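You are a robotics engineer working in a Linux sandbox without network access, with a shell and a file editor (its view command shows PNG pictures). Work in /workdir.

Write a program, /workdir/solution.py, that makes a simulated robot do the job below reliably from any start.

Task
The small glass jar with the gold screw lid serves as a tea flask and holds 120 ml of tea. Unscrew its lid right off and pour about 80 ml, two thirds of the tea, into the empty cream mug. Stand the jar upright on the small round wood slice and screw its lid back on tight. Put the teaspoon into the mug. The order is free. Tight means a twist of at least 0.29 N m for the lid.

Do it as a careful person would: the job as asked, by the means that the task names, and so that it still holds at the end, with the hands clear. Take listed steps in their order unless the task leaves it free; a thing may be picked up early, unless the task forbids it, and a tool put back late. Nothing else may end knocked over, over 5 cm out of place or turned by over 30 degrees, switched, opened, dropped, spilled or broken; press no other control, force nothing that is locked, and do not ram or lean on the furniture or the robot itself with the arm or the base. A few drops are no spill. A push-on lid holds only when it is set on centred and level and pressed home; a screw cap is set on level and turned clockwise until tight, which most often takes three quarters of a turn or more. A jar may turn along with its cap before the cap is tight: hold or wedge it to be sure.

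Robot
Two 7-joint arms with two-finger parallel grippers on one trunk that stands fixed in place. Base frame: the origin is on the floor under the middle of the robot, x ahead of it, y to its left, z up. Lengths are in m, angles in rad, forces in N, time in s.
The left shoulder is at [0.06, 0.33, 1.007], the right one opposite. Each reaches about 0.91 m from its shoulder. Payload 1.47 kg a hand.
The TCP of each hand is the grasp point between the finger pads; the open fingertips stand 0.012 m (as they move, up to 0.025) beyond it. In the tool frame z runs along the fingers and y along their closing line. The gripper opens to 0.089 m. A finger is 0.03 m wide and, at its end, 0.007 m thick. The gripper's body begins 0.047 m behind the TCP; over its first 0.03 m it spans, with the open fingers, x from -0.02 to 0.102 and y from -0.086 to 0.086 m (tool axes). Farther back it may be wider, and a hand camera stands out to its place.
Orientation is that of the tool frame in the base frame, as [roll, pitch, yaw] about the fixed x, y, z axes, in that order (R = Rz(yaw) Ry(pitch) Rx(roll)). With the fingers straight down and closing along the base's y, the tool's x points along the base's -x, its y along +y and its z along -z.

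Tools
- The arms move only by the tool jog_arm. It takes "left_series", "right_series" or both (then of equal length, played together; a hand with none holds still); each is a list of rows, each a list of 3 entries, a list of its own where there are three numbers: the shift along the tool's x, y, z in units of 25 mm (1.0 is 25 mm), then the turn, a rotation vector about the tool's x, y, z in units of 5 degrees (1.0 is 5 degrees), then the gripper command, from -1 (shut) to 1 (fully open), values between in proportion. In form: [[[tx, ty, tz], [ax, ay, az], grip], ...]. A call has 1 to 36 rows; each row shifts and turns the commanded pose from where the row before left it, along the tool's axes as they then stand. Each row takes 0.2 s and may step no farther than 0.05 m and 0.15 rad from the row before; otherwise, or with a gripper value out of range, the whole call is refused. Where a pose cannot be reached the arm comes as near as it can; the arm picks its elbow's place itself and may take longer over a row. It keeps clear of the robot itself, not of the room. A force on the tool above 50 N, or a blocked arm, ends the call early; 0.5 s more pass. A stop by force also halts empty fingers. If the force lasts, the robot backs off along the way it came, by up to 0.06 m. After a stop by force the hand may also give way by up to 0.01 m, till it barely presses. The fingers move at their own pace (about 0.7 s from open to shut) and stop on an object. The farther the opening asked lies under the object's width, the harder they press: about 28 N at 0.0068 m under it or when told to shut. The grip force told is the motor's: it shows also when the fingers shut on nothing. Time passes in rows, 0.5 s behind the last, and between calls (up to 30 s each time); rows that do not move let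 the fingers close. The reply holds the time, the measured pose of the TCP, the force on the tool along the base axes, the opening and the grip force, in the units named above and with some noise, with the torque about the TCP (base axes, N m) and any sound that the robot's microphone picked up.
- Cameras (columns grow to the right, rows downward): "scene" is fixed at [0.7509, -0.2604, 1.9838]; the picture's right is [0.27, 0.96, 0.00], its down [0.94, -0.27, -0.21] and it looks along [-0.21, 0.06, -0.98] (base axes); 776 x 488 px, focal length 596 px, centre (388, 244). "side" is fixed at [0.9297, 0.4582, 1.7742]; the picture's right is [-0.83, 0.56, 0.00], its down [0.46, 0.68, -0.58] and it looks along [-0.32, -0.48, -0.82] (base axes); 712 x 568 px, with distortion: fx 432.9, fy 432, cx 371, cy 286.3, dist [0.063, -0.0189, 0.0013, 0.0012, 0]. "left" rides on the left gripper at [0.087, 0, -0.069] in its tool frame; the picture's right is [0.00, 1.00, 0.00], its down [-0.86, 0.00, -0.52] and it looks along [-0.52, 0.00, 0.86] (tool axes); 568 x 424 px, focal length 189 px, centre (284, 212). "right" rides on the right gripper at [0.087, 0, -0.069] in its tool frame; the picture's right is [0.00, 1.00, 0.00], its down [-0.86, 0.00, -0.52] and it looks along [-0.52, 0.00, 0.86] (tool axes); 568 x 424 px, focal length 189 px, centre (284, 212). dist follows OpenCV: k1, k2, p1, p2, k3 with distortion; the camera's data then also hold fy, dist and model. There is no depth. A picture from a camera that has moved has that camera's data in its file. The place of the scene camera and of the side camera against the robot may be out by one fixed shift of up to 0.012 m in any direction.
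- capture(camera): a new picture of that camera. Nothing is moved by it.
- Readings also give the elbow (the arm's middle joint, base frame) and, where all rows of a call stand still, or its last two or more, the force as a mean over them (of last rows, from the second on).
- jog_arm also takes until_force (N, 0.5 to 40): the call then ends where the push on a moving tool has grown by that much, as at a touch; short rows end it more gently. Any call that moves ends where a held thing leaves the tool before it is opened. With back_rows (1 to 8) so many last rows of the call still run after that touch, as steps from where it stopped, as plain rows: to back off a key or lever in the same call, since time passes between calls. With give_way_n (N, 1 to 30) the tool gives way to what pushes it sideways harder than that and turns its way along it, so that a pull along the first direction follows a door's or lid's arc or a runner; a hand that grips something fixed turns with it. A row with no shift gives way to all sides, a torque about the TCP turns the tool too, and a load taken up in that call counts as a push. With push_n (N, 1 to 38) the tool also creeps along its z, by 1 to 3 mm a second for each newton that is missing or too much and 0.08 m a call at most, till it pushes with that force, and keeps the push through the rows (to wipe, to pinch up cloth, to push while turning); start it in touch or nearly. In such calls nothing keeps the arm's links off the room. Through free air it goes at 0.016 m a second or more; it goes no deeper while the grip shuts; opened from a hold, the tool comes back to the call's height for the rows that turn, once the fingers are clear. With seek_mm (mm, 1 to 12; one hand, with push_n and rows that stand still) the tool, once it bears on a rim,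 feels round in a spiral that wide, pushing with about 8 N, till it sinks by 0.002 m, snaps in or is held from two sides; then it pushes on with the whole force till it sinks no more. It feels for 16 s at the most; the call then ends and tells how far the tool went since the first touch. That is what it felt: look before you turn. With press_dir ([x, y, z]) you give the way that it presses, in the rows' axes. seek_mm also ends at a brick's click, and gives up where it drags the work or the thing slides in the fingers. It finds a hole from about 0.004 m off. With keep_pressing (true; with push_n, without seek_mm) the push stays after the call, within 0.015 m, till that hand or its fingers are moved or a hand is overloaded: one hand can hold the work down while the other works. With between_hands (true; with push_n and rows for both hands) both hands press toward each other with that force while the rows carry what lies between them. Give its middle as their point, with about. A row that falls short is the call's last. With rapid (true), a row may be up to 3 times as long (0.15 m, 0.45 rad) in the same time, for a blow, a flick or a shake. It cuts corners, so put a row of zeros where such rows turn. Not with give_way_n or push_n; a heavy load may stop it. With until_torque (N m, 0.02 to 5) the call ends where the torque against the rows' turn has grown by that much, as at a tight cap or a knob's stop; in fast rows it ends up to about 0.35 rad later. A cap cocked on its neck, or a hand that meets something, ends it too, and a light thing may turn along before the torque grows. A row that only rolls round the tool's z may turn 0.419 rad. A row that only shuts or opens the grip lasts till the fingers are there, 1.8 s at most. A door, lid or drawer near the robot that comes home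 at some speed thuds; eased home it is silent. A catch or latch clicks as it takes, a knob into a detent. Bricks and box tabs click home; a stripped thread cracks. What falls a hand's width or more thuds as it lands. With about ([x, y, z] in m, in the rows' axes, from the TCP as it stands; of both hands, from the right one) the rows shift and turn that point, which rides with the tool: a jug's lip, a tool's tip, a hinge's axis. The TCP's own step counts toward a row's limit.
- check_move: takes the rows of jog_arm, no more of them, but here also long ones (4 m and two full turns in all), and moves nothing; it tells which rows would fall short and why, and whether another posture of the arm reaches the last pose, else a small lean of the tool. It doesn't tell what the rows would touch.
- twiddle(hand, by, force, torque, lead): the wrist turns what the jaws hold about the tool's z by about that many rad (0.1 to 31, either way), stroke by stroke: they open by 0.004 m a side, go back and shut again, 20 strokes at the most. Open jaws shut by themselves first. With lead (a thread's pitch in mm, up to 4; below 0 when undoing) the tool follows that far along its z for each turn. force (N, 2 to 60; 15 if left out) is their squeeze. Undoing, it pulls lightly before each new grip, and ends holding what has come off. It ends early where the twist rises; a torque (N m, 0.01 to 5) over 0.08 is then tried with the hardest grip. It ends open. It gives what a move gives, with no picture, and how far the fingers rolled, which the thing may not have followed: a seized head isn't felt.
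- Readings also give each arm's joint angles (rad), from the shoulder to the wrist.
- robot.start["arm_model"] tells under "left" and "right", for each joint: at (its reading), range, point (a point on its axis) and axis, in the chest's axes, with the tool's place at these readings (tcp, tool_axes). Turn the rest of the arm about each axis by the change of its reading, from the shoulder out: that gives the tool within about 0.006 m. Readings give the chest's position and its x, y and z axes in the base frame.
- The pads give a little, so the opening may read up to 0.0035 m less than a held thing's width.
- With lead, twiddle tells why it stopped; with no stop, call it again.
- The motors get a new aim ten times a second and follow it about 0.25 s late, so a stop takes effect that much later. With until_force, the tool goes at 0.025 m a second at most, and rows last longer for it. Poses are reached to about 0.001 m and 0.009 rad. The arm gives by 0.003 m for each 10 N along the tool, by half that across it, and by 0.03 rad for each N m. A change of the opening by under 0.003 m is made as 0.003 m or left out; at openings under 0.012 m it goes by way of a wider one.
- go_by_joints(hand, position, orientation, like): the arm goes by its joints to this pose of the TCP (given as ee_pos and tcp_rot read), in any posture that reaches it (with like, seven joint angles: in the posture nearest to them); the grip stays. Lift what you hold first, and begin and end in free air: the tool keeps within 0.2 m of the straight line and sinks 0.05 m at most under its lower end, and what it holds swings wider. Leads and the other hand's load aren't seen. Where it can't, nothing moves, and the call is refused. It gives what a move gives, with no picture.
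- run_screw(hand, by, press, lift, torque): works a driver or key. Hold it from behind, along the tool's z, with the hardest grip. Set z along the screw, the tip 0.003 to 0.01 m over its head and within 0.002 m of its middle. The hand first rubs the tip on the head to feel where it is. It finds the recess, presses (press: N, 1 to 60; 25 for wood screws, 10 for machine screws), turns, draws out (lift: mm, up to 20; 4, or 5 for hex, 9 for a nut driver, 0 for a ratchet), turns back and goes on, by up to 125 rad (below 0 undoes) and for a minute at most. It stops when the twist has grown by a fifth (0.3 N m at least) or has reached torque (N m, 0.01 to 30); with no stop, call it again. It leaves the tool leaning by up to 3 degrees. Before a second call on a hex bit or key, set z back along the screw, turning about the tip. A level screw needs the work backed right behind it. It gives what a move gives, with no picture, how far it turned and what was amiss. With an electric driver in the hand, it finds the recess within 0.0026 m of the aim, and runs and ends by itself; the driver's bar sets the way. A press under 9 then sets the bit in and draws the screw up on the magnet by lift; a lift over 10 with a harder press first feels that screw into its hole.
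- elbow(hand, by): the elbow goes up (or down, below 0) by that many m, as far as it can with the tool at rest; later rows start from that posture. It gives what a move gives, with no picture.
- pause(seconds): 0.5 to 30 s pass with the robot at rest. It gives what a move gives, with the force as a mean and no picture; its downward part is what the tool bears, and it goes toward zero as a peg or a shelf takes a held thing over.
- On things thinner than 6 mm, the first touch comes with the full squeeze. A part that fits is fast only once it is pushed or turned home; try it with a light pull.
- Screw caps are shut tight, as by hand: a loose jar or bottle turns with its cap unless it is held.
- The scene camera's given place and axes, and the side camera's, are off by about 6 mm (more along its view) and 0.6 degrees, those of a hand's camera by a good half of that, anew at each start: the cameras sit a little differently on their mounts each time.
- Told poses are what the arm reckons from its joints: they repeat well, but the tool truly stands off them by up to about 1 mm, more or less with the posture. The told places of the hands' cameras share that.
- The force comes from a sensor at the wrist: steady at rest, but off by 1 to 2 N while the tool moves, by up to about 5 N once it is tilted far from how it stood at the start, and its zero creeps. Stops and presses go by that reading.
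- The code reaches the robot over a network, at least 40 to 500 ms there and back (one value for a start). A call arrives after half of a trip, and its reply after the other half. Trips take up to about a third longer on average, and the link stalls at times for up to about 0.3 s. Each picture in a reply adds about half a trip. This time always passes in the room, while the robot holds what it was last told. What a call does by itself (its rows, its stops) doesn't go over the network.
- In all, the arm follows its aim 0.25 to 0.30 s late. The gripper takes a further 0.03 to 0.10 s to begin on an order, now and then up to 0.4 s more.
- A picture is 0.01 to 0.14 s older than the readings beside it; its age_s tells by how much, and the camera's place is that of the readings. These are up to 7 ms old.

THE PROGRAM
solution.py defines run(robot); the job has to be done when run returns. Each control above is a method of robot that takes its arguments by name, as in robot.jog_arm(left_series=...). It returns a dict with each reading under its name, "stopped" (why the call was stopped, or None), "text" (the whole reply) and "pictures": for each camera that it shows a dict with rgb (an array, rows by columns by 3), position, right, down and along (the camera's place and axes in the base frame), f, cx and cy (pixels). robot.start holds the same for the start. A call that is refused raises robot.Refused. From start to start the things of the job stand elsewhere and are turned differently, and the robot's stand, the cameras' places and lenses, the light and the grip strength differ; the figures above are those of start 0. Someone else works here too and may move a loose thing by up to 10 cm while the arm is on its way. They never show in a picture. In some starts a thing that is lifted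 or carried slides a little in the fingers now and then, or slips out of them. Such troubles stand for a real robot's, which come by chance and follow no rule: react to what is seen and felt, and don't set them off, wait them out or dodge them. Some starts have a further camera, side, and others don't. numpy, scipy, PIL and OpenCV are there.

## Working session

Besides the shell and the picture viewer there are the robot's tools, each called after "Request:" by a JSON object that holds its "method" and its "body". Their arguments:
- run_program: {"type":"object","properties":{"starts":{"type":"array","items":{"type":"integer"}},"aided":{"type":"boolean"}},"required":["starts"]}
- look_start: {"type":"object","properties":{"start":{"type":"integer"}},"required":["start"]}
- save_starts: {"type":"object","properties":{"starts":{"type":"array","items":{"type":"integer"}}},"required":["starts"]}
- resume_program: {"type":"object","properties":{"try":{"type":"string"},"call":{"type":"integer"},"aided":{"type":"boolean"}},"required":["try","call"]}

Start 0 reads:
time_s: 0.0
left_ee_pos: [0.3714, 0.122, 1.1123]
left_tcp_rot: [-3.14, -0.002, -3.141]
left_contact_force: [0.0, 0.0, 0.0]
left_wrist_torque: [0.0, 0.0, 0.0]
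left_grip_width: 0.0888
left_grasp_force: 0.1
left_joint angles: [0.707, -0.34, -0.094, 1.965, -0.03, 1.515, -2.524]
left_elbow: [0.0262, 0.3652, 1.3011]
right_ee_pos: [0.332, -0.6235, 1.1375]
right_tcp_rot: [-3.141, 0.0, 3.14]
right_contact_force: [0.0, 0.0, 0.0]
right_wrist_torque: [0.0, 0.0, 0.0]
right_grip_width: 0.0888
right_grasp_force: 0.1
right_joint angles: [-0.7, -0.239, -0.103, 1.799, -0.024, 1.58, 2.344]
right_elbow: [0.042, -0.3219, 1.304]
chest position: [-0.0001, -0.0001, 1.007]
chest axes: [[1.0, 0.0, 0.0], [0.0, 1.0, 0.0], [0.0, 0.0, 1.0]]
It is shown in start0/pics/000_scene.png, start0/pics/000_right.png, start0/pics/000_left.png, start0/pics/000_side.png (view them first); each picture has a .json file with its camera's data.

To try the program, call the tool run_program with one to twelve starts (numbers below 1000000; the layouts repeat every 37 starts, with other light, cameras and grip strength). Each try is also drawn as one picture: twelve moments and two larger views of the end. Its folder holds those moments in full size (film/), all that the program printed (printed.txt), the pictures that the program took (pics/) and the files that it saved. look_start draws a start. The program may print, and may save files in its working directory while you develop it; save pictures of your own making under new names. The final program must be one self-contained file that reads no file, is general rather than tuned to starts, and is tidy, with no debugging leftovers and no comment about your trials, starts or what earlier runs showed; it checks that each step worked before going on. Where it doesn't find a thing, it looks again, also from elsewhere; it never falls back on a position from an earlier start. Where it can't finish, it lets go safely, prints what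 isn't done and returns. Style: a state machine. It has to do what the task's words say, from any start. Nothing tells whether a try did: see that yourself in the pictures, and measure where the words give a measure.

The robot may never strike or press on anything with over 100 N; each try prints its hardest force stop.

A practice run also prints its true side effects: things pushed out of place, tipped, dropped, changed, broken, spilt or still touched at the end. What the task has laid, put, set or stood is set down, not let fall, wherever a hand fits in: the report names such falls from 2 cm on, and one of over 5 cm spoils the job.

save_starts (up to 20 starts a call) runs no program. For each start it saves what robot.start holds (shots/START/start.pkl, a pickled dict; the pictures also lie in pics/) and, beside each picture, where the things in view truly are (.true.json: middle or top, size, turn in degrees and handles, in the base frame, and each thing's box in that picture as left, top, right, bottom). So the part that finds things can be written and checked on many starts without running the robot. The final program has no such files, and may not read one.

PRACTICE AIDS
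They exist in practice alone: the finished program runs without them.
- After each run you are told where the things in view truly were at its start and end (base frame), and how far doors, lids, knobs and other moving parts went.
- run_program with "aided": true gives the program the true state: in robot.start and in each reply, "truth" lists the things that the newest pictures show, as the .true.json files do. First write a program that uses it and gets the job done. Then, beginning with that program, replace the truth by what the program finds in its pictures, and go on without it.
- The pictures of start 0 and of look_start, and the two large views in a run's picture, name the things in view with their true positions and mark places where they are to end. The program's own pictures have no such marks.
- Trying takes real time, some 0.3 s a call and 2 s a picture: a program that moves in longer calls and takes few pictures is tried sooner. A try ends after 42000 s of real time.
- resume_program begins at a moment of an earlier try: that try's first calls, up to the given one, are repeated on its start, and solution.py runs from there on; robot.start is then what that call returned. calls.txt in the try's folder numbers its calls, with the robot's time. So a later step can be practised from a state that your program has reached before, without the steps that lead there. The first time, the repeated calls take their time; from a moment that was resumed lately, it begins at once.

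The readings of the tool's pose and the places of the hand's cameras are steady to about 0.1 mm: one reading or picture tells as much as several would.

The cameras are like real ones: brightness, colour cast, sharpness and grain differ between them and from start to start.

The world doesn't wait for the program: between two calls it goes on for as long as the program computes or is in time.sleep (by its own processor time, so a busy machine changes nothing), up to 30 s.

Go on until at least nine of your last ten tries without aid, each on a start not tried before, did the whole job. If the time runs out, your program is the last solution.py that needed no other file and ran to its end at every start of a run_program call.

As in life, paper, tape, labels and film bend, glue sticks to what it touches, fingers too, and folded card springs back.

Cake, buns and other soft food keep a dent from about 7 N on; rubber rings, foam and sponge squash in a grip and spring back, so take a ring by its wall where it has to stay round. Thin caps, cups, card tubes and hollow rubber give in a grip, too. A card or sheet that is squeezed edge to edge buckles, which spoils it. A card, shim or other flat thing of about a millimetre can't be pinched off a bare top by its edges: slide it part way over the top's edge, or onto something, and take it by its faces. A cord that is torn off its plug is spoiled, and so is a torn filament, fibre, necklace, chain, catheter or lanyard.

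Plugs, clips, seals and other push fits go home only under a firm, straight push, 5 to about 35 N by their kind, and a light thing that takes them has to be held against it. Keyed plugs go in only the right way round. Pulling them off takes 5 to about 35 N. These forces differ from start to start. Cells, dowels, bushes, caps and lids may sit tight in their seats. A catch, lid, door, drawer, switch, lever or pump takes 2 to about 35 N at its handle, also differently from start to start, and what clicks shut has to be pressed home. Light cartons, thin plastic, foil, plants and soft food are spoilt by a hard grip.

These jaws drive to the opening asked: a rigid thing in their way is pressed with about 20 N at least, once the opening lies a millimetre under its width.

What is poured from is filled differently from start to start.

```bash
cd /workdir; ls -laR . | head -50; cat start0/pics/*.json; nproc; python3 -c "import cv2, scipy, numpy; print(cv2.__version__, scipy.__version__, numpy.__version__)"; python3 --version
```

```text
.:
total 16
drwxr-xr-x  4 agent agent 4096 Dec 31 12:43 .
drwxr-xr-x 22 root  root  4096 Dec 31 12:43 ..
drwxr-xr-x  2 agent agent 4096 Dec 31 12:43 pics
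drwxr-xr-x  3 agent agent 4096 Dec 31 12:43 start0

./pics:
total 8
drwxr-xr-x 2 agent agent 4096 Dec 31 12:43 .
drwxr-xr-x 4 agent agent 4096 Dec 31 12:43 ..

./start0:
total 12
drwxr-xr-x 3 agent agent 4096 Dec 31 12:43 .
drwxr-xr-x 4 agent agent 4096 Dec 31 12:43 ..
drwxr-xr-x 2 agent agent 4096 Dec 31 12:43 pics

./start0/pics:
total 1860
drwxr-xr-x 2 agent agent   4096 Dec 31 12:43 .
drwxr-xr-x 3 agent agent   4096 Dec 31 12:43 ..
-rw-r--r-- 1 agent agent    196 Jan  1  1970 000_left.json
-rw-r--r-- 1 agent agent 341743 Jan  1  1970 000_left.png
-rw-r--r-- 1 agent agent    197 Jan  1  1970 000_right.json
-rw-r--r-- 1 agent agent 359763 Jan  1  1970 000_right.png
-rw-r--r-- 1 agent agent    197 Jan  1  1970 000_scene.json
-rw-r--r-- 1 agent agent 560568 Jan  1  1970 000_scene.png
-rw-r--r-- 1 agent agent    274 Jan  1  1970 000_side.json
-rw-r--r-- 1 agent agent 614353 Jan  1  1970 000_side.png
{"position": [0.2842, 0.1225, 1.1822], "right": [-0.0004, 1.0, -0.0015], "down": [0.8569, 0.001, 0.5155], "along": [0.5155, -0.0011, -0.8569], "f": 189.0, "cx": 284.0, "cy": 212.0, "age_s": 0.093}{"position": [0.2446, -0.6226, 1.2077], "right": [0.0014, 1.0, 0.0005], "down": [0.8563, -0.0015, 0.5164], "along": [0.5164, -0.0002, -0.8564], "f": 189.0, "cx": 284.0, "cy": 212.0, "age_s": 0.094}{"position": [0.7509, -0.2604, 1.9838], "right": [0.2747, 0.9615, 0.0], "down": [0.9394, -0.2684, -0.2134], "along": [-0.2052, 0.0586, -0.977], "f": 595.8, "cx": 388.0, "cy": 244.0, "age_s": 0.088}{"position": [0.9297, 0.4582, 1.7742], "right": [-0.8285, 0.5599, 0.0], "down": [0.4579, 0.6776, -0.5755], "along": [-0.3222, -0.4768, -0.8178], "f": 432.9, "cx": 371.0, "cy": 286.3, "fy": 432.0, "dist": [0.063, -0.0189, 0.0013, 0.0012, 0], "model": "radial", "age_s": 0.07}2
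4.12.0 1.16.1 2.3.5
Python 3.13.15
```

View /workdir/start0/pics/000_scene.png

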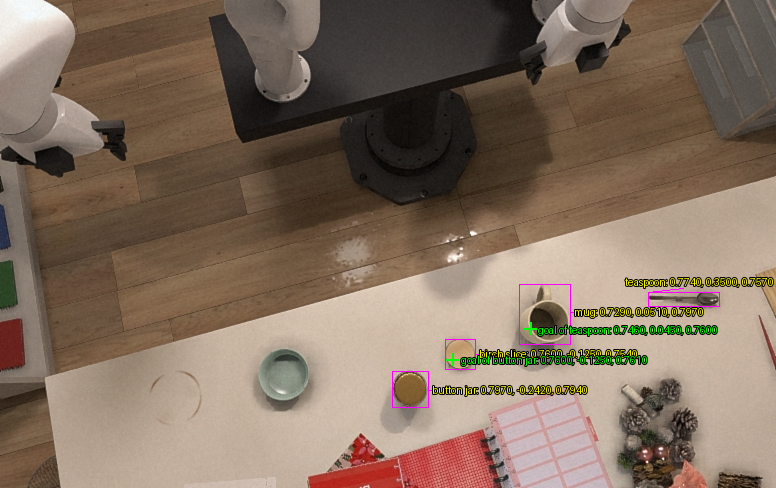

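View /workdir/start0/pics/000_right.png

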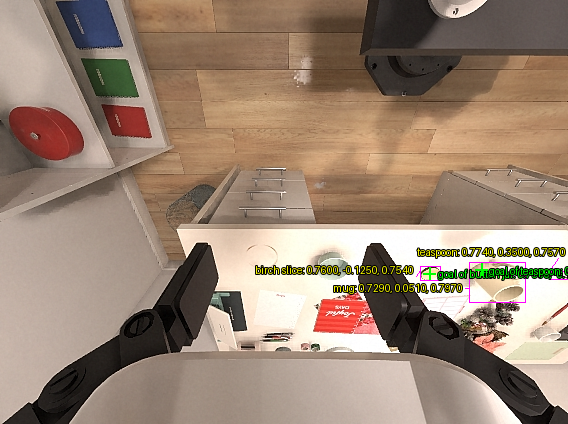

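View /workdir/start0/pics/000_left.png

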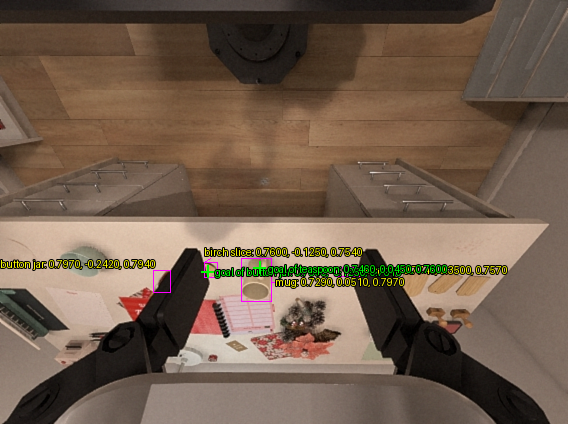

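View /workdir/start0/pics/000_side.png

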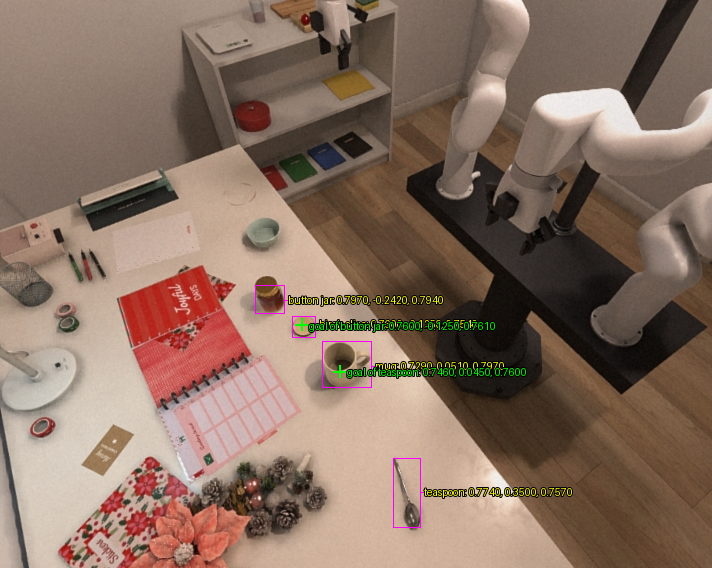

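Request:
{"method": "save_starts", "body": {"starts": [0,1,2,3,4,5,6,7,8,9,10,11,12,13,14,15,16,17,18,19]}}

```text
shots/0: start.pkl, pics/000_scene.true.json, pics/000_right.true.json, pics/000_left.true.json, pics/000_side.true.json
shots/1: start.pkl, pics/000_scene.true.json, pics/000_right.true.json, pics/000_left.true.json, pics/000_side.true.json
shots/2: start.pkl, pics/000_scene.true.json, pics/000_right.true.json, pics/000_left.true.json, pics/000_side.true.json
shots/3: start.pkl, pics/000_scene.true.json, pics/000_right.true.json, pics/000_left.true.json, pics/000_side.true.json
shots/4: start.pkl, pics/000_scene.true.json, pics/000_right.true.json, pics/000_left.true.json, pics/000_side.true.json
shots/5: start.pkl, pics/000_scene.true.json, pics/000_right.true.json, pics/000_left.true.json, pics/000_side.true.json
shots/6: start.pkl, pics/000_scene.true.json, pics/000_right.true.json, pics/000_left.true.json, pics/000_side.true.json
shots/7: start.pkl, pics/000_scene.true.json, pics/000_right.true.json, pics/000_left.true.json, pics/000_side.true.json
shots/8: start.pkl, pics/000_scene.true.json, pics/000_right.true.json, pics/000_left.true.json, pics/000_side.true.json
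shots/9: start.pkl, pics/000_scene.true.json, pics/000_right.true.json, pics/000_left.true.json, pics/000_side.true.json
shots/10: start.pkl, pics/000_scene.true.json, pics/000_right.true.json, pics/000_left.true.json, pics/000_side.true.json
shots/11: start.pkl, pics/000_scene.true.json, pics/000_right.true.json, pics/000_left.true.json, pics/000_side.true.json
shots/12: start.pkl, pics/000_scene.true.json, pics/000_right.true.json, pics/000_left.true.json, pics/000_side.true.json
shots/13: start.pkl, pics/000_scene.true.json, pics/000_right.true.json, pics/000_left.true.json, pics/000_side.true.json
shots/14: start.pkl, pics/000_scene.true.json, pics/000_right.true.json, pics/000_left.true.json, pics/000_side.true.json
shots/15: start.pkl, pics/000_scene.true.json, pics/000_right.true.json, pics/000_left.true.json, pics/000_side.true.json
shots/16: start.pkl, pics/000_scene.true.json, pics/000_right.true.json, pics/000_left.true.json, pics/000_side.true.json
shots/17: start.pkl, pics/000_scene.true.json, pics/000_right.true.json, pics/000_left.true.json, pics/000_side.true.json
shots/18: start.pkl, pics/000_scene.true.json, pics/000_right.true.json, pics/000_left.true.json, pics/000_side.true.json
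shots/19: start.pkl, pics/000_scene.true.json, pics/000_right.true.json, pics/000_left.true.json, pics/000_side.true.json
```

```bash
cd /workdir; ls shots shots/0 shots/0/pics; cat shots/0/pics/*scene*.true.json; python3 -c "
import pickle
d=pickle.load(open('shots/0/start.pkl','rb'))
for k,v in d.items():
    if k=='pictures':
        for c,p in v.items(): print(c,{a:(b if a!='rgb' else b.shape) for a,b in p.items()})
    else: print(k,':',v)
"
```

```text
shots:
0
1
10
11
12
13
14
15
16
17
18
19
2
3
4
5
6
7
8
9

shots/0:
pics
start.pkl

shots/0/pics:
000_left.json
000_left.png
000_left.true.json
000_right.json
000_right.png
000_right.true.json
000_scene.json
000_scene.png
000_scene.true.json
000_side.json
000_side.png
000_side.true.json
{"time_s": 0.0, "things": [{"name": "button jar", "centre": [0.797, -0.242, 0.794], "size": [0.068, 0.068, 0.088], "yaw": 166.0, "tilt": 0, "foot_top_z": [0.75, 0.838], "box": [392, 371, 428, 407]}, {"name": "mug", "centre": [0.729, 0.051, 0.797], "size": [0.116, 0.078, 0.095], "yaw": 161.0, "tilt": 0, "foot_top_z": [0.75, 0.845], "handles": [[0.679, 0.069, 0.805]], "box": [519, 284, 570, 344]}, {"name": "birch slice", "centre": [0.76, -0.125, 0.754], "size": [0.06, 0.058, 0.008], "yaw": 101.0, "tilt": 0, "foot_top_z": [0.75, 0.758], "box": [445, 339, 475, 369]}, {"name": "teaspoon", "centre": [0.774, 0.35, 0.757], "size": [0.14, 0.029, 0.014], "yaw": 73.0, "tilt": 0, "foot_top_z": [0.75, 0.764], "handles": [[0.768, 0.331, 0.757]], "box": [648, 292, 719, 306]}]}stopped : None
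text : time_s: 0.0
left_ee_pos: [0.3714, 0.122, 1.1123]
left_tcp_rot: [-3.14, -0.002, -3.141]
left_contact_force: [0.0, 0.0, 0.0]
left_wrist_torque: [0.0, 0.0, 0.0]
left_grip_width: 0.0888
left_grasp_force: 0.1
left_joint angles: [0.707, -0.34, -0.094, 1.965, -0.03, 1.515, -2.524]
left_elbow: [0.0262, 0.3652, 1.3011]
right_ee_pos: [0.332, -0.6235, 1.1375]
right_tcp_rot: [-3.141, 0.0, 3.14]
right_contact_force: [0.0, 0.0, 0.0]
right_wrist_torque: [0.0, 0.0, 0.0]
right_grip_width: 0.0888
right_grasp_force: 0.1
right_joint angles: [-0.7, -0.239, -0.103, 1.799, -0.024, 1.58, 2.344]
right_elbow: [0.042, -0.3219, 1.304]
chest position: [-0.0001, -0.0001, 1.007]
chest axes: [[1.0, 0.0, 0.0], [0.0, 1.0, 0.0], [0.0, 0.0, 1.0]]
time_s : 0.0
left_ee_pos : [0.3714, 0.122, 1.1123]
left_tcp_rot : [-3.14, -0.002, -3.141]
left_contact_force : [0.0, 0.0, 0.0]
left_wrist_torque : [0.0, 0.0, 0.0]
left_grip_width : 0.0888
left_grasp_force : 0.1
left_joint angles : [0.707, -0.34, -0.094, 1.965, -0.03, 1.515, -2.524]
left_elbow : [0.0262, 0.3652, 1.3011]
right_ee_pos : [0.332, -0.6235, 1.1375]
right_tcp_rot : [-3.141, 0.0, 3.14]
right_contact_force : [0.0, 0.0, 0.0]
right_wrist_torque : [0.0, 0.0, 0.0]
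right_grip_width : 0.0888
right_grasp_force : 0.1
right_joint angles : [-0.7, -0.239, -0.103, 1.799, -0.024, 1.58, 2.344]
right_elbow : [0.042, -0.3219, 1.304]
chest position : [-0.0001, -0.0001, 1.007]
chest axes : [[1.0, 0.0, 0.0], [0.0, 1.0, 0.0], [0.0, 0.0, 1.0]]
scene {'position': array([ 0.7509, -0.2604,  1.9838]), 'right': array([0.2747, 0.9615, 0.    ]), 'down': array([ 0.9394, -0.2684, -0.2134]), 'along': array([-0.2052,  0.0586, -0.977 ]), 'f': 595.8, 'cx': 388.0, 'cy': 244.0, 'age_s': 0.088, 'rgb': (488, 776, 3)}
right {'position': array([ 0.2446, -0.6226,  1.2077]), 'right': array([1.4e-03, 1.0e+00, 5.0e-04]), 'down': array([ 0.8563, -0.0015,  0.5164]), 'along': array([ 5.164e-01, -2.000e-04, -8.564e-01]), 'f': 189.0, 'cx': 284.0, 'cy': 212.0, 'age_s': 0.094, 'rgb': (424, 568, 3)}
left {'position': array([0.2842, 0.1225, 1.1822]), 'right': array([-4.0e-04,  1.0e+00, -1.5e-03]), 'down': array([0.8569, 0.001 , 0.5155]), 'along': array([ 0.5155, -0.0011, -0.8569]), 'f': 189.0, 'cx': 284.0, 'cy': 212.0, 'age_s': 0.093, 'rgb': (424, 568, 3)}
side {'position': array([0.9297, 0.4582, 1.7742]), 'right': array([-0.8285,  0.5599,  0.    ]), 'down': array([ 0.4579,  0.6776, -0.5755]), 'along': array([-0.3222, -0.4768, -0.8178]), 'f': 432.9, 'cx': 371.0, 'cy': 286.3, 'fy': 432.0, 'dist': array([ 0.063 , -0.0189,  0.0013,  0.0012,  0.    ]), 'model': 'radial', 'age_s': 0.07, 'rgb': (568, 712, 3)}
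arm_model : {'left': {'at': [0.70633, -0.34016, -0.09477, 1.96472, -0.03002, 1.51564, -2.52357], 'range': [[-3.05433, 3.05433], [-2.02458, 2.05949], [-3.05433, 3.05433], [-0.05236, 3.15905], [-3.05433, 3.05433], [-1.65806, 3.10669], [-3.05433, 3.05433]], 'point': [[0.06, 0.33, 0.0], [0.06, 0.33, 0.0], [-0.0144, 0.3935, 0.2762], [0.0263, 0.3653, 0.2936], [0.3098, 0.1665, 0.3521], [0.3098, 0.1665, 0.3521], [0.3716, 0.1222, 0.2551]], 'axis': [[0.0, 0.0, -1.0], [0.649, 0.7608, 0.0], [0.2539, -0.2166, -0.9427], [0.5782, 0.8153, -0.0316], [-0.8134, 0.5791, 0.055], [0.5799, 0.8147, -0.0017], [0.0009, 0.0014, 1.0]], 'slides': [False, False, False, False, False, False, False], 'tcp': [0.3715, 0.122, 0.1053], 'tool_axes': [[-1.0, 0.0006, 0.0009], [0.0006, 1.0, -0.0014], [-0.0009, -0.0014, -1.0]]}, 'right': {'at': [-0.69935, -0.23859, -0.10367, 1.79978, -0.02443, 1.57935, 2.34328], 'range': [[-3.05433, 3.05433], [-2.02458, 2.05949], [-3.05433, 3.05433], [-0.05236, 3.15905], [-3.05433, 3.05433], [-1.65806, 3.10669], [-3.05433, 3.05433]], 'point': [[0.06, -0.33, 0.0], [0.06, -0.33, 0.0], [0.007, -0.2854, 0.2847], [0.0423, -0.3222, 0.297], [0.279, -0.5689, 0.3774], [0.279, -0.5689, 0.3774], [0.3319, -0.6234, 0.2804]], 'axis': [[0.0, 0.0, 1.0], [0.6437, 0.7652, 0.0], [-0.1809, 0.1522, 0.9717], [0.7173, 0.6964, 0.0245], [0.6964, -0.7176, 0.0084], [0.7176, 0.6964, 0.0001], [-0.0001, 0.0002, -1.0]], 'slides': [False, False, False, False, False, False, False], 'tcp': [0.3319, -0.6234, 0.1306], 'tool_axes': [[-1.0, 0.0021, 0.0001], [0.0021, 1.0, 0.0003], [-0.0001, 0.0002, -1.0]]}}
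```

```bash
cd /workdir; cat > summ.py <<'E'
import pickle,json,glob,sys,os,numpy as np
for s in sorted(int(x) for x in os.listdir('shots')):
    d=pickle.load(open(f'shots/{s}/start.pkl','rb'))
    T={}
    for f in glob.glob(f'shots/{s}/pics/*.true.json'):
        for t in json.load(open(f))['things']: T.setdefault(t['name'],t).setdefault('cams',[]).append(f.split('_')[-1][:2])
    p=d['pictures']['scene']
    print(s,'chest',d['chest position'],'L',d['left_ee_pos'],'R',d['right_ee_pos'],list(d['pictures']),p['position'],p['f'],p['rgb'].shape,'dist' in p, d['pictures']['left']['f'],d['pictures']['left']['rgb'].shape)
    for n,t in T.items(): print('    ',n,t['centre'],t['size'],t['yaw'],t['foot_top_z'],t.get('handles'),t['cams'])
E
python3 summ.py
python3 -c "
from PIL import Image
for k in range(0,20,10):
  W=Image.new('RGB',(776*3,488*4))
  for i in range(10):
    im=Image.open(f'shots/{k+i}/pics/000_scene.png'); W.paste(im,((i%3)*776,(i//3)*488))
  W.save(f'/tmp/m{k}.png')
"
```

```text
0 chest [-0.0001, -0.0001, 1.007] L [0.3714, 0.122, 1.1123] R [0.332, -0.6235, 1.1375] ['scene', 'right', 'left', 'side'] [ 0.7509 -0.2604  1.9838] 595.8 (488, 776, 3) False 189.0 (424, 568, 3)
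     button jar [0.797, -0.242, 0.794] [0.068, 0.068, 0.088] 166.0 [0.75, 0.838] None ['si', 'sc', 'ri', 'le']
     mug [0.729, 0.051, 0.797] [0.116, 0.078, 0.095] 161.0 [0.75, 0.845] [[0.679, 0.069, 0.805]] ['si', 'sc', 'ri', 'le']
     birch slice [0.76, -0.125, 0.754] [0.06, 0.058, 0.008] 101.0 [0.75, 0.758] None ['si', 'sc', 'ri', 'le']
     teaspoon [0.774, 0.35, 0.757] [0.14, 0.029, 0.014] 73.0 [0.75, 0.764] [[0.768, 0.331, 0.757]] ['si', 'sc', 'ri', 'le']
1 chest [0.0, -0.0, 1.007] L [0.4188, 0.3841, 1.0851] R [0.3855, -0.0746, 1.1235] ['scene', 'right', 'left', 'side'] [0.6976 0.112  1.7926] 550.0 (488, 776, 3) False 189.0 (424, 568, 3)
     button jar [0.615, 0.116, 0.794] [0.068, 0.068, 0.088] -146.0 [0.75, 0.838] None ['si', 'sc', 'ri', 'le']
     mug [0.819, 0.39, 0.797] [0.116, 0.078, 0.095] 74.0 [0.75, 0.845] [[0.833, 0.442, 0.805]] ['si', 'sc', 'ri', 'le']
     birch slice [0.763, -0.063, 0.754] [0.06, 0.058, 0.008] -125.0 [0.75, 0.758] None ['si', 'sc', 'ri', 'le']
     teaspoon [0.645, 0.276, 0.757] [0.14, 0.029, 0.014] 169.0 [0.75, 0.764] [[0.664, 0.272, 0.757]] ['si', 'sc', 'ri', 'le']
     lid [0.615, 0.116, 0.834] [0.058, 0.057, 0.015] -146.0 [0.826, 0.841] None ['si', 'sc', 'ri', 'le']
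2 chest [0.0001, 0.0001, 1.0069] L [0.374, 0.1169, 1.1275] R [0.34, -0.1933, 1.1769] ['scene', 'right', 'left', 'side'] [0.4294 0.1624 1.809 ] 629.6 (488, 776, 3) False 189.0 (424, 568, 3)
     button jar [0.643, -0.218, 0.794] [0.068, 0.068, 0.088] 94.0 [0.75, 0.838] None ['si', 'sc', 'ri', 'le']
     mug [0.807, 0.108, 0.797] [0.116, 0.078, 0.095] -83.0 [0.75, 0.845] [[0.813, 0.055, 0.805]] ['si', 'sc', 'ri', 'le']
     birch slice [0.823, -0.107, 0.754] [0.06, 0.058, 0.008] 139.0 [0.75, 0.758] None ['si', 'sc', 'ri', 'le']
     teaspoon [0.686, 0.336, 0.757] [0.14, 0.029, 0.014] -131.0 [0.75, 0.764] [[0.699, 0.351, 0.757]] ['si', 'sc', 'ri', 'le']
3 chest [-0.0, 0.0001, 1.0069] L [0.3885, 0.0453, 1.0833] R [0.3759, -0.2689, 1.1129] ['scene', 'right', 'left', 'side'] [ 0.7684 -0.0609  1.7596] 457.4 (488, 776, 3) False 189.0 (424, 568, 3)
     button jar [0.804, -0.336, 0.794] [0.068, 0.068, 0.088] 24.0 [0.75, 0.838] None ['si', 'sc', 'ri', 'le']
     mug [0.828, -0.158, 0.797] [0.116, 0.078, 0.095] 125.0 [0.75, 0.845] [[0.797, -0.115, 0.805]] ['si', 'sc', 'ri', 'le']
     birch slice [0.67, -0.233, 0.754] [0.06, 0.058, 0.008] -74.0 [0.75, 0.758] None ['si', 'sc', 'ri', 'le']
     teaspoon [0.759, 0.122, 0.757] [0.14, 0.029, 0.014] -179.0 [0.75, 0.764] [[0.778, 0.122, 0.757]] ['si', 'sc', 'ri', 'le']
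4 chest [-0.0001, -0.0, 1.007] L [0.3973, 0.2373, 1.0956] R [0.4618, -0.6539, 1.085] ['scene', 'right', 'left', 'side'] [ 0.8659 -0.2559  1.9215] 590.7 (488, 776, 3) False 189.0 (424, 568, 3)
     button jar [0.799, -0.181, 0.794] [0.068, 0.068, 0.088] 17.0 [0.75, 0.838] None ['si', 'sc', 'ri', 'le']
     mug [0.644, 0.176, 0.797] [0.116, 0.078, 0.095] 105.0 [0.75, 0.845] [[0.631, 0.228, 0.805]] ['si', 'sc', 'ri', 'le']
     birch slice [0.742, 0.254, 0.754] [0.06, 0.058, 0.008] 85.0 [0.75, 0.758] None ['si', 'sc', 'ri', 'le']
     teaspoon [0.722, 0.345, 0.757] [0.14, 0.029, 0.014] -5.0 [0.75, 0.764] [[0.703, 0.346, 0.757]] ['si', 'sc', 'ri', 'le']
5 chest [0.0001, 0.0001, 1.0069] L [0.3917, 0.0017, 1.1606] R [0.3421, -0.3123, 1.1424] ['scene', 'right', 'left', 'side'] [ 0.6566 -0.0924  1.8233] 448.3 (488, 776, 3) False 189.0 (424, 568, 3)
     button jar [0.761, -0.463, 0.794] [0.068, 0.068, 0.088] -85.0 [0.75, 0.838] None ['si', 'sc', 'ri', 'le']
     mug [0.839, -0.199, 0.797] [0.116, 0.078, 0.095] -123.0 [0.75, 0.845] [[0.811, -0.244, 0.805]] ['si', 'sc', 'ri', 'le']
     birch slice [0.75, -0.363, 0.754] [0.06, 0.058, 0.008] -61.0 [0.75, 0.758] None ['si', 'sc', 'ri', 'le']
     teaspoon [0.742, 0.174, 0.757] [0.14, 0.029, 0.014] -18.0 [0.75, 0.764] [[0.724, 0.18, 0.757]] ['si', 'sc', 'ri', 'le']
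6 chest [0.0001, -0.0001, 1.0071] L [0.4018, 0.2298, 1.082] R [0.4524, -0.6655, 1.0565] ['scene', 'right', 'left', 'side'] [0.5956 0.262  1.9844] 372.4 (488, 776, 3) False 189.0 (424, 568, 3)
     button jar [0.698, -0.156, 0.794] [0.068, 0.068, 0.088] 39.0 [0.75, 0.838] None ['si', 'sc', 'ri', 'le']
     mug [0.804, 0.079, 0.797] [0.116, 0.078, 0.095] -73.0 [0.75, 0.845] [[0.82, 0.028, 0.805]] ['si', 'sc', 'ri', 'le']
     birch slice [0.674, 0.01, 0.754] [0.06, 0.058, 0.008] -165.0 [0.75, 0.758] None ['si', 'sc', 'ri', 'le']
     teaspoon [0.695, 0.471, 0.757] [0.14, 0.029, 0.014] 37.0 [0.75, 0.764] [[0.68, 0.459, 0.757]] ['si', 'sc', 'ri', 'le']
     bead dish [0.657, -0.46, 0.77] [0.1, 0.098, 0.041] -90.0 [0.75, 0.791] None ['si', 'sc', 'ri', 'le']
7 chest [0.0001, -0.0001, 1.0069] L [0.3867, 0.0624, 1.1148] R [0.247, -0.6839, 1.1683] ['scene', 'right', 'left', 'side'] [ 0.8041 -0.2444  1.9218] 562.4 (488, 776, 3) False 189.0 (424, 568, 3)
     button jar [0.761, -0.448, 0.794] [0.068, 0.068, 0.088] -103.0 [0.75, 0.838] None ['si', 'sc', 'ri', 'le']
     mug [0.68, -0.122, 0.797] [0.116, 0.078, 0.095] -163.0 [0.75, 0.845] [[0.629, -0.138, 0.805]] ['si', 'sc', 'ri', 'le']
     birch slice [0.74, -0.312, 0.754] [0.06, 0.058, 0.008] 41.0 [0.75, 0.758] None ['si', 'sc', 'ri', 'le']
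     teaspoon [0.582, 0.165, 0.757] [0.14, 0.029, 0.014] -166.0 [0.75, 0.764] [[0.601, 0.17, 0.757]] ['si', 'sc', 'ri', 'le']
8 chest [-0.0001, 0.0001, 1.0071] L [0.3708, 0.1259, 1.183] R [0.4539, -0.244, 1.0788] ['scene', 'right', 'left', 'side'] [ 0.7945 -0.0305  1.8353] 559.4 (488, 776, 3) False 189.0 (424, 568, 3)
     button jar [0.729, -0.244, 0.794] [0.068, 0.068, 0.088] -17.0 [0.75, 0.838] None ['si', 'sc', 'ri', 'le']
     mug [0.812, 0.153, 0.797] [0.116, 0.078, 0.095] -148.0 [0.75, 0.845] [[0.766, 0.125, 0.805]] ['si', 'sc', 'ri', 'le']
     birch slice [0.776, -0.043, 0.754] [0.06, 0.058, 0.008] 49.0 [0.75, 0.758] None ['si', 'sc', 'ri', 'le']
     teaspoon [0.779, 0.413, 0.757] [0.14, 0.029, 0.014] 70.0 [0.75, 0.764] [[0.773, 0.395, 0.757]] ['si', 'sc', 'ri', 'le']
     lid [0.729, -0.244, 0.834] [0.058, 0.057, 0.015] -17.0 [0.826, 0.841] None ['si', 'sc', 'ri', 'le']
9 chest [0.0, 0.0001, 1.007] L [0.3769, 0.1071, 1.1186] R [0.3051, -0.2456, 1.1712] ['scene', 'right', 'left', 'side'] [0.619  0.2106 1.7424] 476.8 (488, 776, 3) False 189.0 (424, 568, 3)
     button jar [0.562, -0.306, 0.794] [0.068, 0.068, 0.088] -177.0 [0.75, 0.838] None ['si', 'sc', 'ri', 'le']
     mug [0.718, 0.02, 0.797] [0.116, 0.078, 0.095] 160.0 [0.75, 0.845] [[0.668, 0.039, 0.805]] ['si', 'sc', 'ri', 'le']
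     birch slice [0.59, -0.134, 0.754] [0.06, 0.058, 0.008] -49.0 [0.75, 0.758] None ['si', 'sc', 'ri', 'le']
     teaspoon [0.695, 0.198, 0.757] [0.14, 0.029, 0.014] -48.0 [0.75, 0.764] [[0.682, 0.212, 0.757]] ['si', 'sc', 'ri', 'le']
     lid [0.562, -0.306, 0.834] [0.058, 0.057, 0.015] -177.0 [0.826, 0.841] None ['si', 'sc', 'ri', 'le']
10 chest [-0.0001, 0.0001, 1.0069] L [0.3643, 0.1435, 1.1234] R [0.3426, -0.1902, 1.1164] ['scene', 'right', 'left', 'side'] [0.7959 0.0133 1.7627] 566.7 (488, 776, 3) False 189.0 (424, 568, 3)
     button jar [0.556, -0.267, 0.794] [0.068, 0.068, 0.088] -1.0 [0.75, 0.838] None ['si', 'sc', 'ri', 'le']
     mug [0.766, 0.09, 0.797] [0.116, 0.078, 0.095] -66.0 [0.75, 0.845] [[0.788, 0.041, 0.805]] ['si', 'sc', 'ri', 'le']
     birch slice [0.563, 0.116, 0.754] [0.06, 0.058, 0.008] -46.0 [0.75, 0.758] None ['si', 'sc', 'ri', 'le']
     teaspoon [0.655, 0.257, 0.757] [0.14, 0.029, 0.014] -31.0 [0.75, 0.764] [[0.638, 0.267, 0.757]] ['si', 'sc', 'ri', 'le']
     lid [0.556, -0.267, 0.834] [0.058, 0.057, 0.015] -1.0 [0.826, 0.841] None ['si', 'sc', 'ri', 'le']
11 chest [0.0, 0.0, 1.0071] L [0.3621, 0.1491, 1.152] R [0.3282, -0.6271, 1.1179] ['scene', 'right', 'left', 'side'] [0.425  0.2016 1.8826] 473.4 (488, 776, 3) False 189.0 (424, 568, 3)
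     button jar [0.728, -0.231, 0.794] [0.068, 0.068, 0.088] 53.0 [0.75, 0.838] None ['si', 'sc', 'ri', 'le']
     mug [0.693, -0.005, 0.797] [0.116, 0.078, 0.095] 137.0 [0.75, 0.845] [[0.654, 0.032, 0.805]] ['si', 'sc', 'ri', 'le']
     birch slice [0.816, 0.001, 0.754] [0.06, 0.058, 0.008] 80.0 [0.75, 0.758] None ['si', 'sc', 'ri', 'le']
     teaspoon [0.754, 0.287, 0.757] [0.14, 0.029, 0.014] -169.0 [0.75, 0.764] [[0.773, 0.291, 0.757]] ['si', 'sc', 'ri', 'le']
12 chest [0.0001, -0.0001, 1.007] L [0.3878, 0.0527, 1.0903] R [0.2895, -0.658, 1.153] ['scene', 'right', 'left', 'side'] [ 0.7536 -0.1638  1.9389] 493.8 (488, 776, 3) False 189.0 (424, 568, 3)
     button jar [0.696, -0.368, 0.794] [0.068, 0.068, 0.088] 137.0 [0.75, 0.838] None ['si', 'sc', 'ri', 'le']
     mug [0.744, -0.057, 0.797] [0.116, 0.078, 0.095] -171.0 [0.75, 0.845] [[0.691, -0.066, 0.805]] ['si', 'sc', 'ri', 'le']
     birch slice [0.622, -0.04, 0.754] [0.06, 0.058, 0.008] 108.0 [0.75, 0.758] None ['si', 'sc', 'ri', 'le']
     teaspoon [0.748, 0.196, 0.757] [0.14, 0.029, 0.014] -40.0 [0.75, 0.764] [[0.733, 0.208, 0.757]] ['si', 'sc', 'ri', 'le']
13 chest [0.0, 0.0001, 1.007] L [0.3249, 0.2181, 1.1532] R [0.3856, -0.0707, 1.1615] ['scene', 'right', 'left', 'side'] [0.8695 0.1919 1.8267] 564.9 (488, 776, 3) False 189.0 (424, 568, 3)
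     button jar [0.677, 0.035, 0.794] [0.068, 0.068, 0.088] 135.0 [0.75, 0.838] None ['si', 'sc', 'ri', 'le']
     mug [0.768, 0.306, 0.797] [0.116, 0.078, 0.095] 6.0 [0.75, 0.845] [[0.821, 0.311, 0.805]] ['si', 'sc', 'ri', 'le']
     birch slice [0.8, -0.145, 0.754] [0.06, 0.058, 0.008] -17.0 [0.75, 0.758] None ['si', 'sc', 'ri', 'le']
     teaspoon [0.643, 0.454, 0.757] [0.14, 0.029, 0.014] 164.0 [0.75, 0.764] [[0.662, 0.449, 0.757]] ['si', 'sc', 'ri', 'le']
     lid [0.677, 0.035, 0.834] [0.058, 0.057, 0.015] 135.0 [0.826, 0.841] None ['si', 'sc', 'ri', 'le']
14 chest [0.0001, 0.0001, 1.0067] L [0.3841, 0.0766, 1.0991] R [0.3697, -0.2777, 1.1074] ['scene', 'right', 'left', 'side'] [0.6828 0.0229 1.898 ] 425.4 (488, 776, 3) False 189.0 (424, 568, 3)
     button jar [0.624, -0.436, 0.794] [0.068, 0.068, 0.088] -136.0 [0.75, 0.838] None ['si', 'sc', 'ri', 'le']
     mug [0.763, -0.037, 0.797] [0.116, 0.078, 0.095] 95.0 [0.75, 0.845] [[0.759, 0.016, 0.805]] ['si', 'sc', 'ri', 'le']
     birch slice [0.757, -0.152, 0.754] [0.06, 0.058, 0.008] 151.0 [0.75, 0.758] None ['si', 'sc', 'ri', 'le']
     teaspoon [0.749, 0.33, 0.757] [0.14, 0.029, 0.014] -52.0 [0.75, 0.764] [[0.737, 0.345, 0.757]] ['si', 'sc', 'ri', 'le']
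     lid [0.624, -0.436, 0.834] [0.058, 0.057, 0.015] -136.0 [0.826, 0.841] None ['si', 'sc', 'ri', 'le']
15 chest [-0.0002, 0.0, 1.0071] L [0.4079, 0.2195, 1.088] R [0.3623, -0.1491, 1.1676] ['scene', 'right', 'left', 'side'] [0.5154 0.1438 1.7888] 631.9 (488, 776, 3) False 189.0 (424, 568, 3)
     button jar [0.724, -0.134, 0.794] [0.068, 0.068, 0.088] -92.0 [0.75, 0.838] None ['si', 'sc', 'ri', 'le']
     mug [0.665, 0.155, 0.797] [0.116, 0.078, 0.095] 77.0 [0.75, 0.845] [[0.677, 0.208, 0.805]] ['si', 'sc', 'ri', 'le']
     birch slice [0.63, -0.087, 0.754] [0.06, 0.058, 0.008] 46.0 [0.75, 0.758] None ['si', 'sc', 'ri', 'le']
     teaspoon [0.715, 0.337, 0.757] [0.14, 0.029, 0.014] 34.0 [0.75, 0.764] [[0.699, 0.326, 0.757]] ['si', 'sc', 'ri', 'le']
16 chest [-0.0001, -0.0, 1.0069] L [0.3691, 0.132, 1.1695] R [0.3522, -0.604, 1.1399] ['scene', 'right', 'left', 'side'] [ 0.7346 -0.194   1.943 ] 549.7 (488, 776, 3) False 189.0 (424, 568, 3)
     button jar [0.813, -0.161, 0.794] [0.068, 0.068, 0.088] -173.0 [0.75, 0.838] None ['si', 'sc', 'ri', 'le']
     mug [0.701, 0.24, 0.797] [0.116, 0.078, 0.095] -132.0 [0.75, 0.845] [[0.666, 0.2, 0.805]] ['si', 'sc', 'ri', 'le']
     birch slice [0.647, -0.229, 0.754] [0.06, 0.058, 0.008] 146.0 [0.75, 0.758] None ['si', 'sc', 'ri', 'le']
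     teaspoon [0.819, 0.167, 0.757] [0.14, 0.029, 0.014] 92.0 [0.75, 0.764] [[0.82, 0.147, 0.757]] ['si', 'sc', 'ri', 'le']
17 chest [-0.0002, -0.0001, 1.0069] L [0.3045, 0.2465, 1.1693] R [0.3912, -0.0154, 1.1705] ['scene', 'right', 'left', 'side'] [0.8619 0.295  1.7165] 527.8 (488, 776, 3) False 189.0 (424, 568, 3)
     button jar [0.765, 0.052, 0.794] [0.068, 0.068, 0.088] -96.0 [0.75, 0.838] None ['si', 'sc', 'ri', 'le']
     mug [0.745, 0.315, 0.797] [0.116, 0.078, 0.095] -37.0 [0.75, 0.845] [[0.788, 0.283, 0.805]] ['si', 'sc', 'ri', 'le']
     birch slice [0.798, 0.2, 0.754] [0.06, 0.058, 0.008] -100.0 [0.75, 0.758] None ['si', 'sc', 'ri', 'le']
     teaspoon [0.636, 0.428, 0.757] [0.14, 0.029, 0.014] -98.0 [0.75, 0.764] [[0.638, 0.447, 0.757]] ['si', 'sc', 'ri', 'le']
18 chest [0.0001, 0.0001, 1.007] L [0.3657, 0.1397, 1.1327] R [0.3637, -0.1459, 1.1608] ['scene', 'right', 'left', 'side'] [0.7031 0.1126 1.8073] 466.9 (488, 776, 3) False 189.0 (424, 568, 3)
     button jar [0.684, -0.216, 0.794] [0.068, 0.068, 0.088] 54.0 [0.75, 0.838] None ['si', 'sc', 'ri', 'le']
     mug [0.668, 0.107, 0.797] [0.116, 0.078, 0.095] 81.0 [0.75, 0.845] [[0.677, 0.159, 0.805]] ['si', 'sc', 'ri', 'le']
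     birch slice [0.627, -0.086, 0.754] [0.06, 0.058, 0.008] -95.0 [0.75, 0.758] None ['si', 'sc', 'ri', 'le']
     teaspoon [0.716, 0.38, 0.757] [0.14, 0.029, 0.014] -28.0 [0.75, 0.764] [[0.699, 0.389, 0.757]] ['si', 'sc', 'ri', 'le']
19 chest [-0.0001, -0.0, 1.0068] L [0.3915, 0.0258, 1.0784] R [0.2671, -0.6729, 1.1607] ['scene', 'right', 'left', 'side'] [ 0.6108 -0.4869  1.914 ] 608.6 (488, 776, 3) False 189.0 (424, 568, 3)
     button jar [0.754, -0.412, 0.794] [0.068, 0.068, 0.088] 135.0 [0.75, 0.838] None ['si', 'sc', 'ri', 'le']
     mug [0.691, -0.059, 0.797] [0.116, 0.078, 0.095] 156.0 [0.75, 0.845] [[0.642, -0.037, 0.805]] ['si', 'sc', 'ri', 'le']
     birch slice [0.707, -0.234, 0.754] [0.06, 0.058, 0.008] -1.0 [0.75, 0.758] None ['si', 'sc', 'ri', 'le']
     teaspoon [0.648, 0.163, 0.757] [0.14, 0.029, 0.014] 14.0 [0.75, 0.764] [[0.629, 0.158, 0.757]] ['si', 'sc', 'ri', 'le']
```

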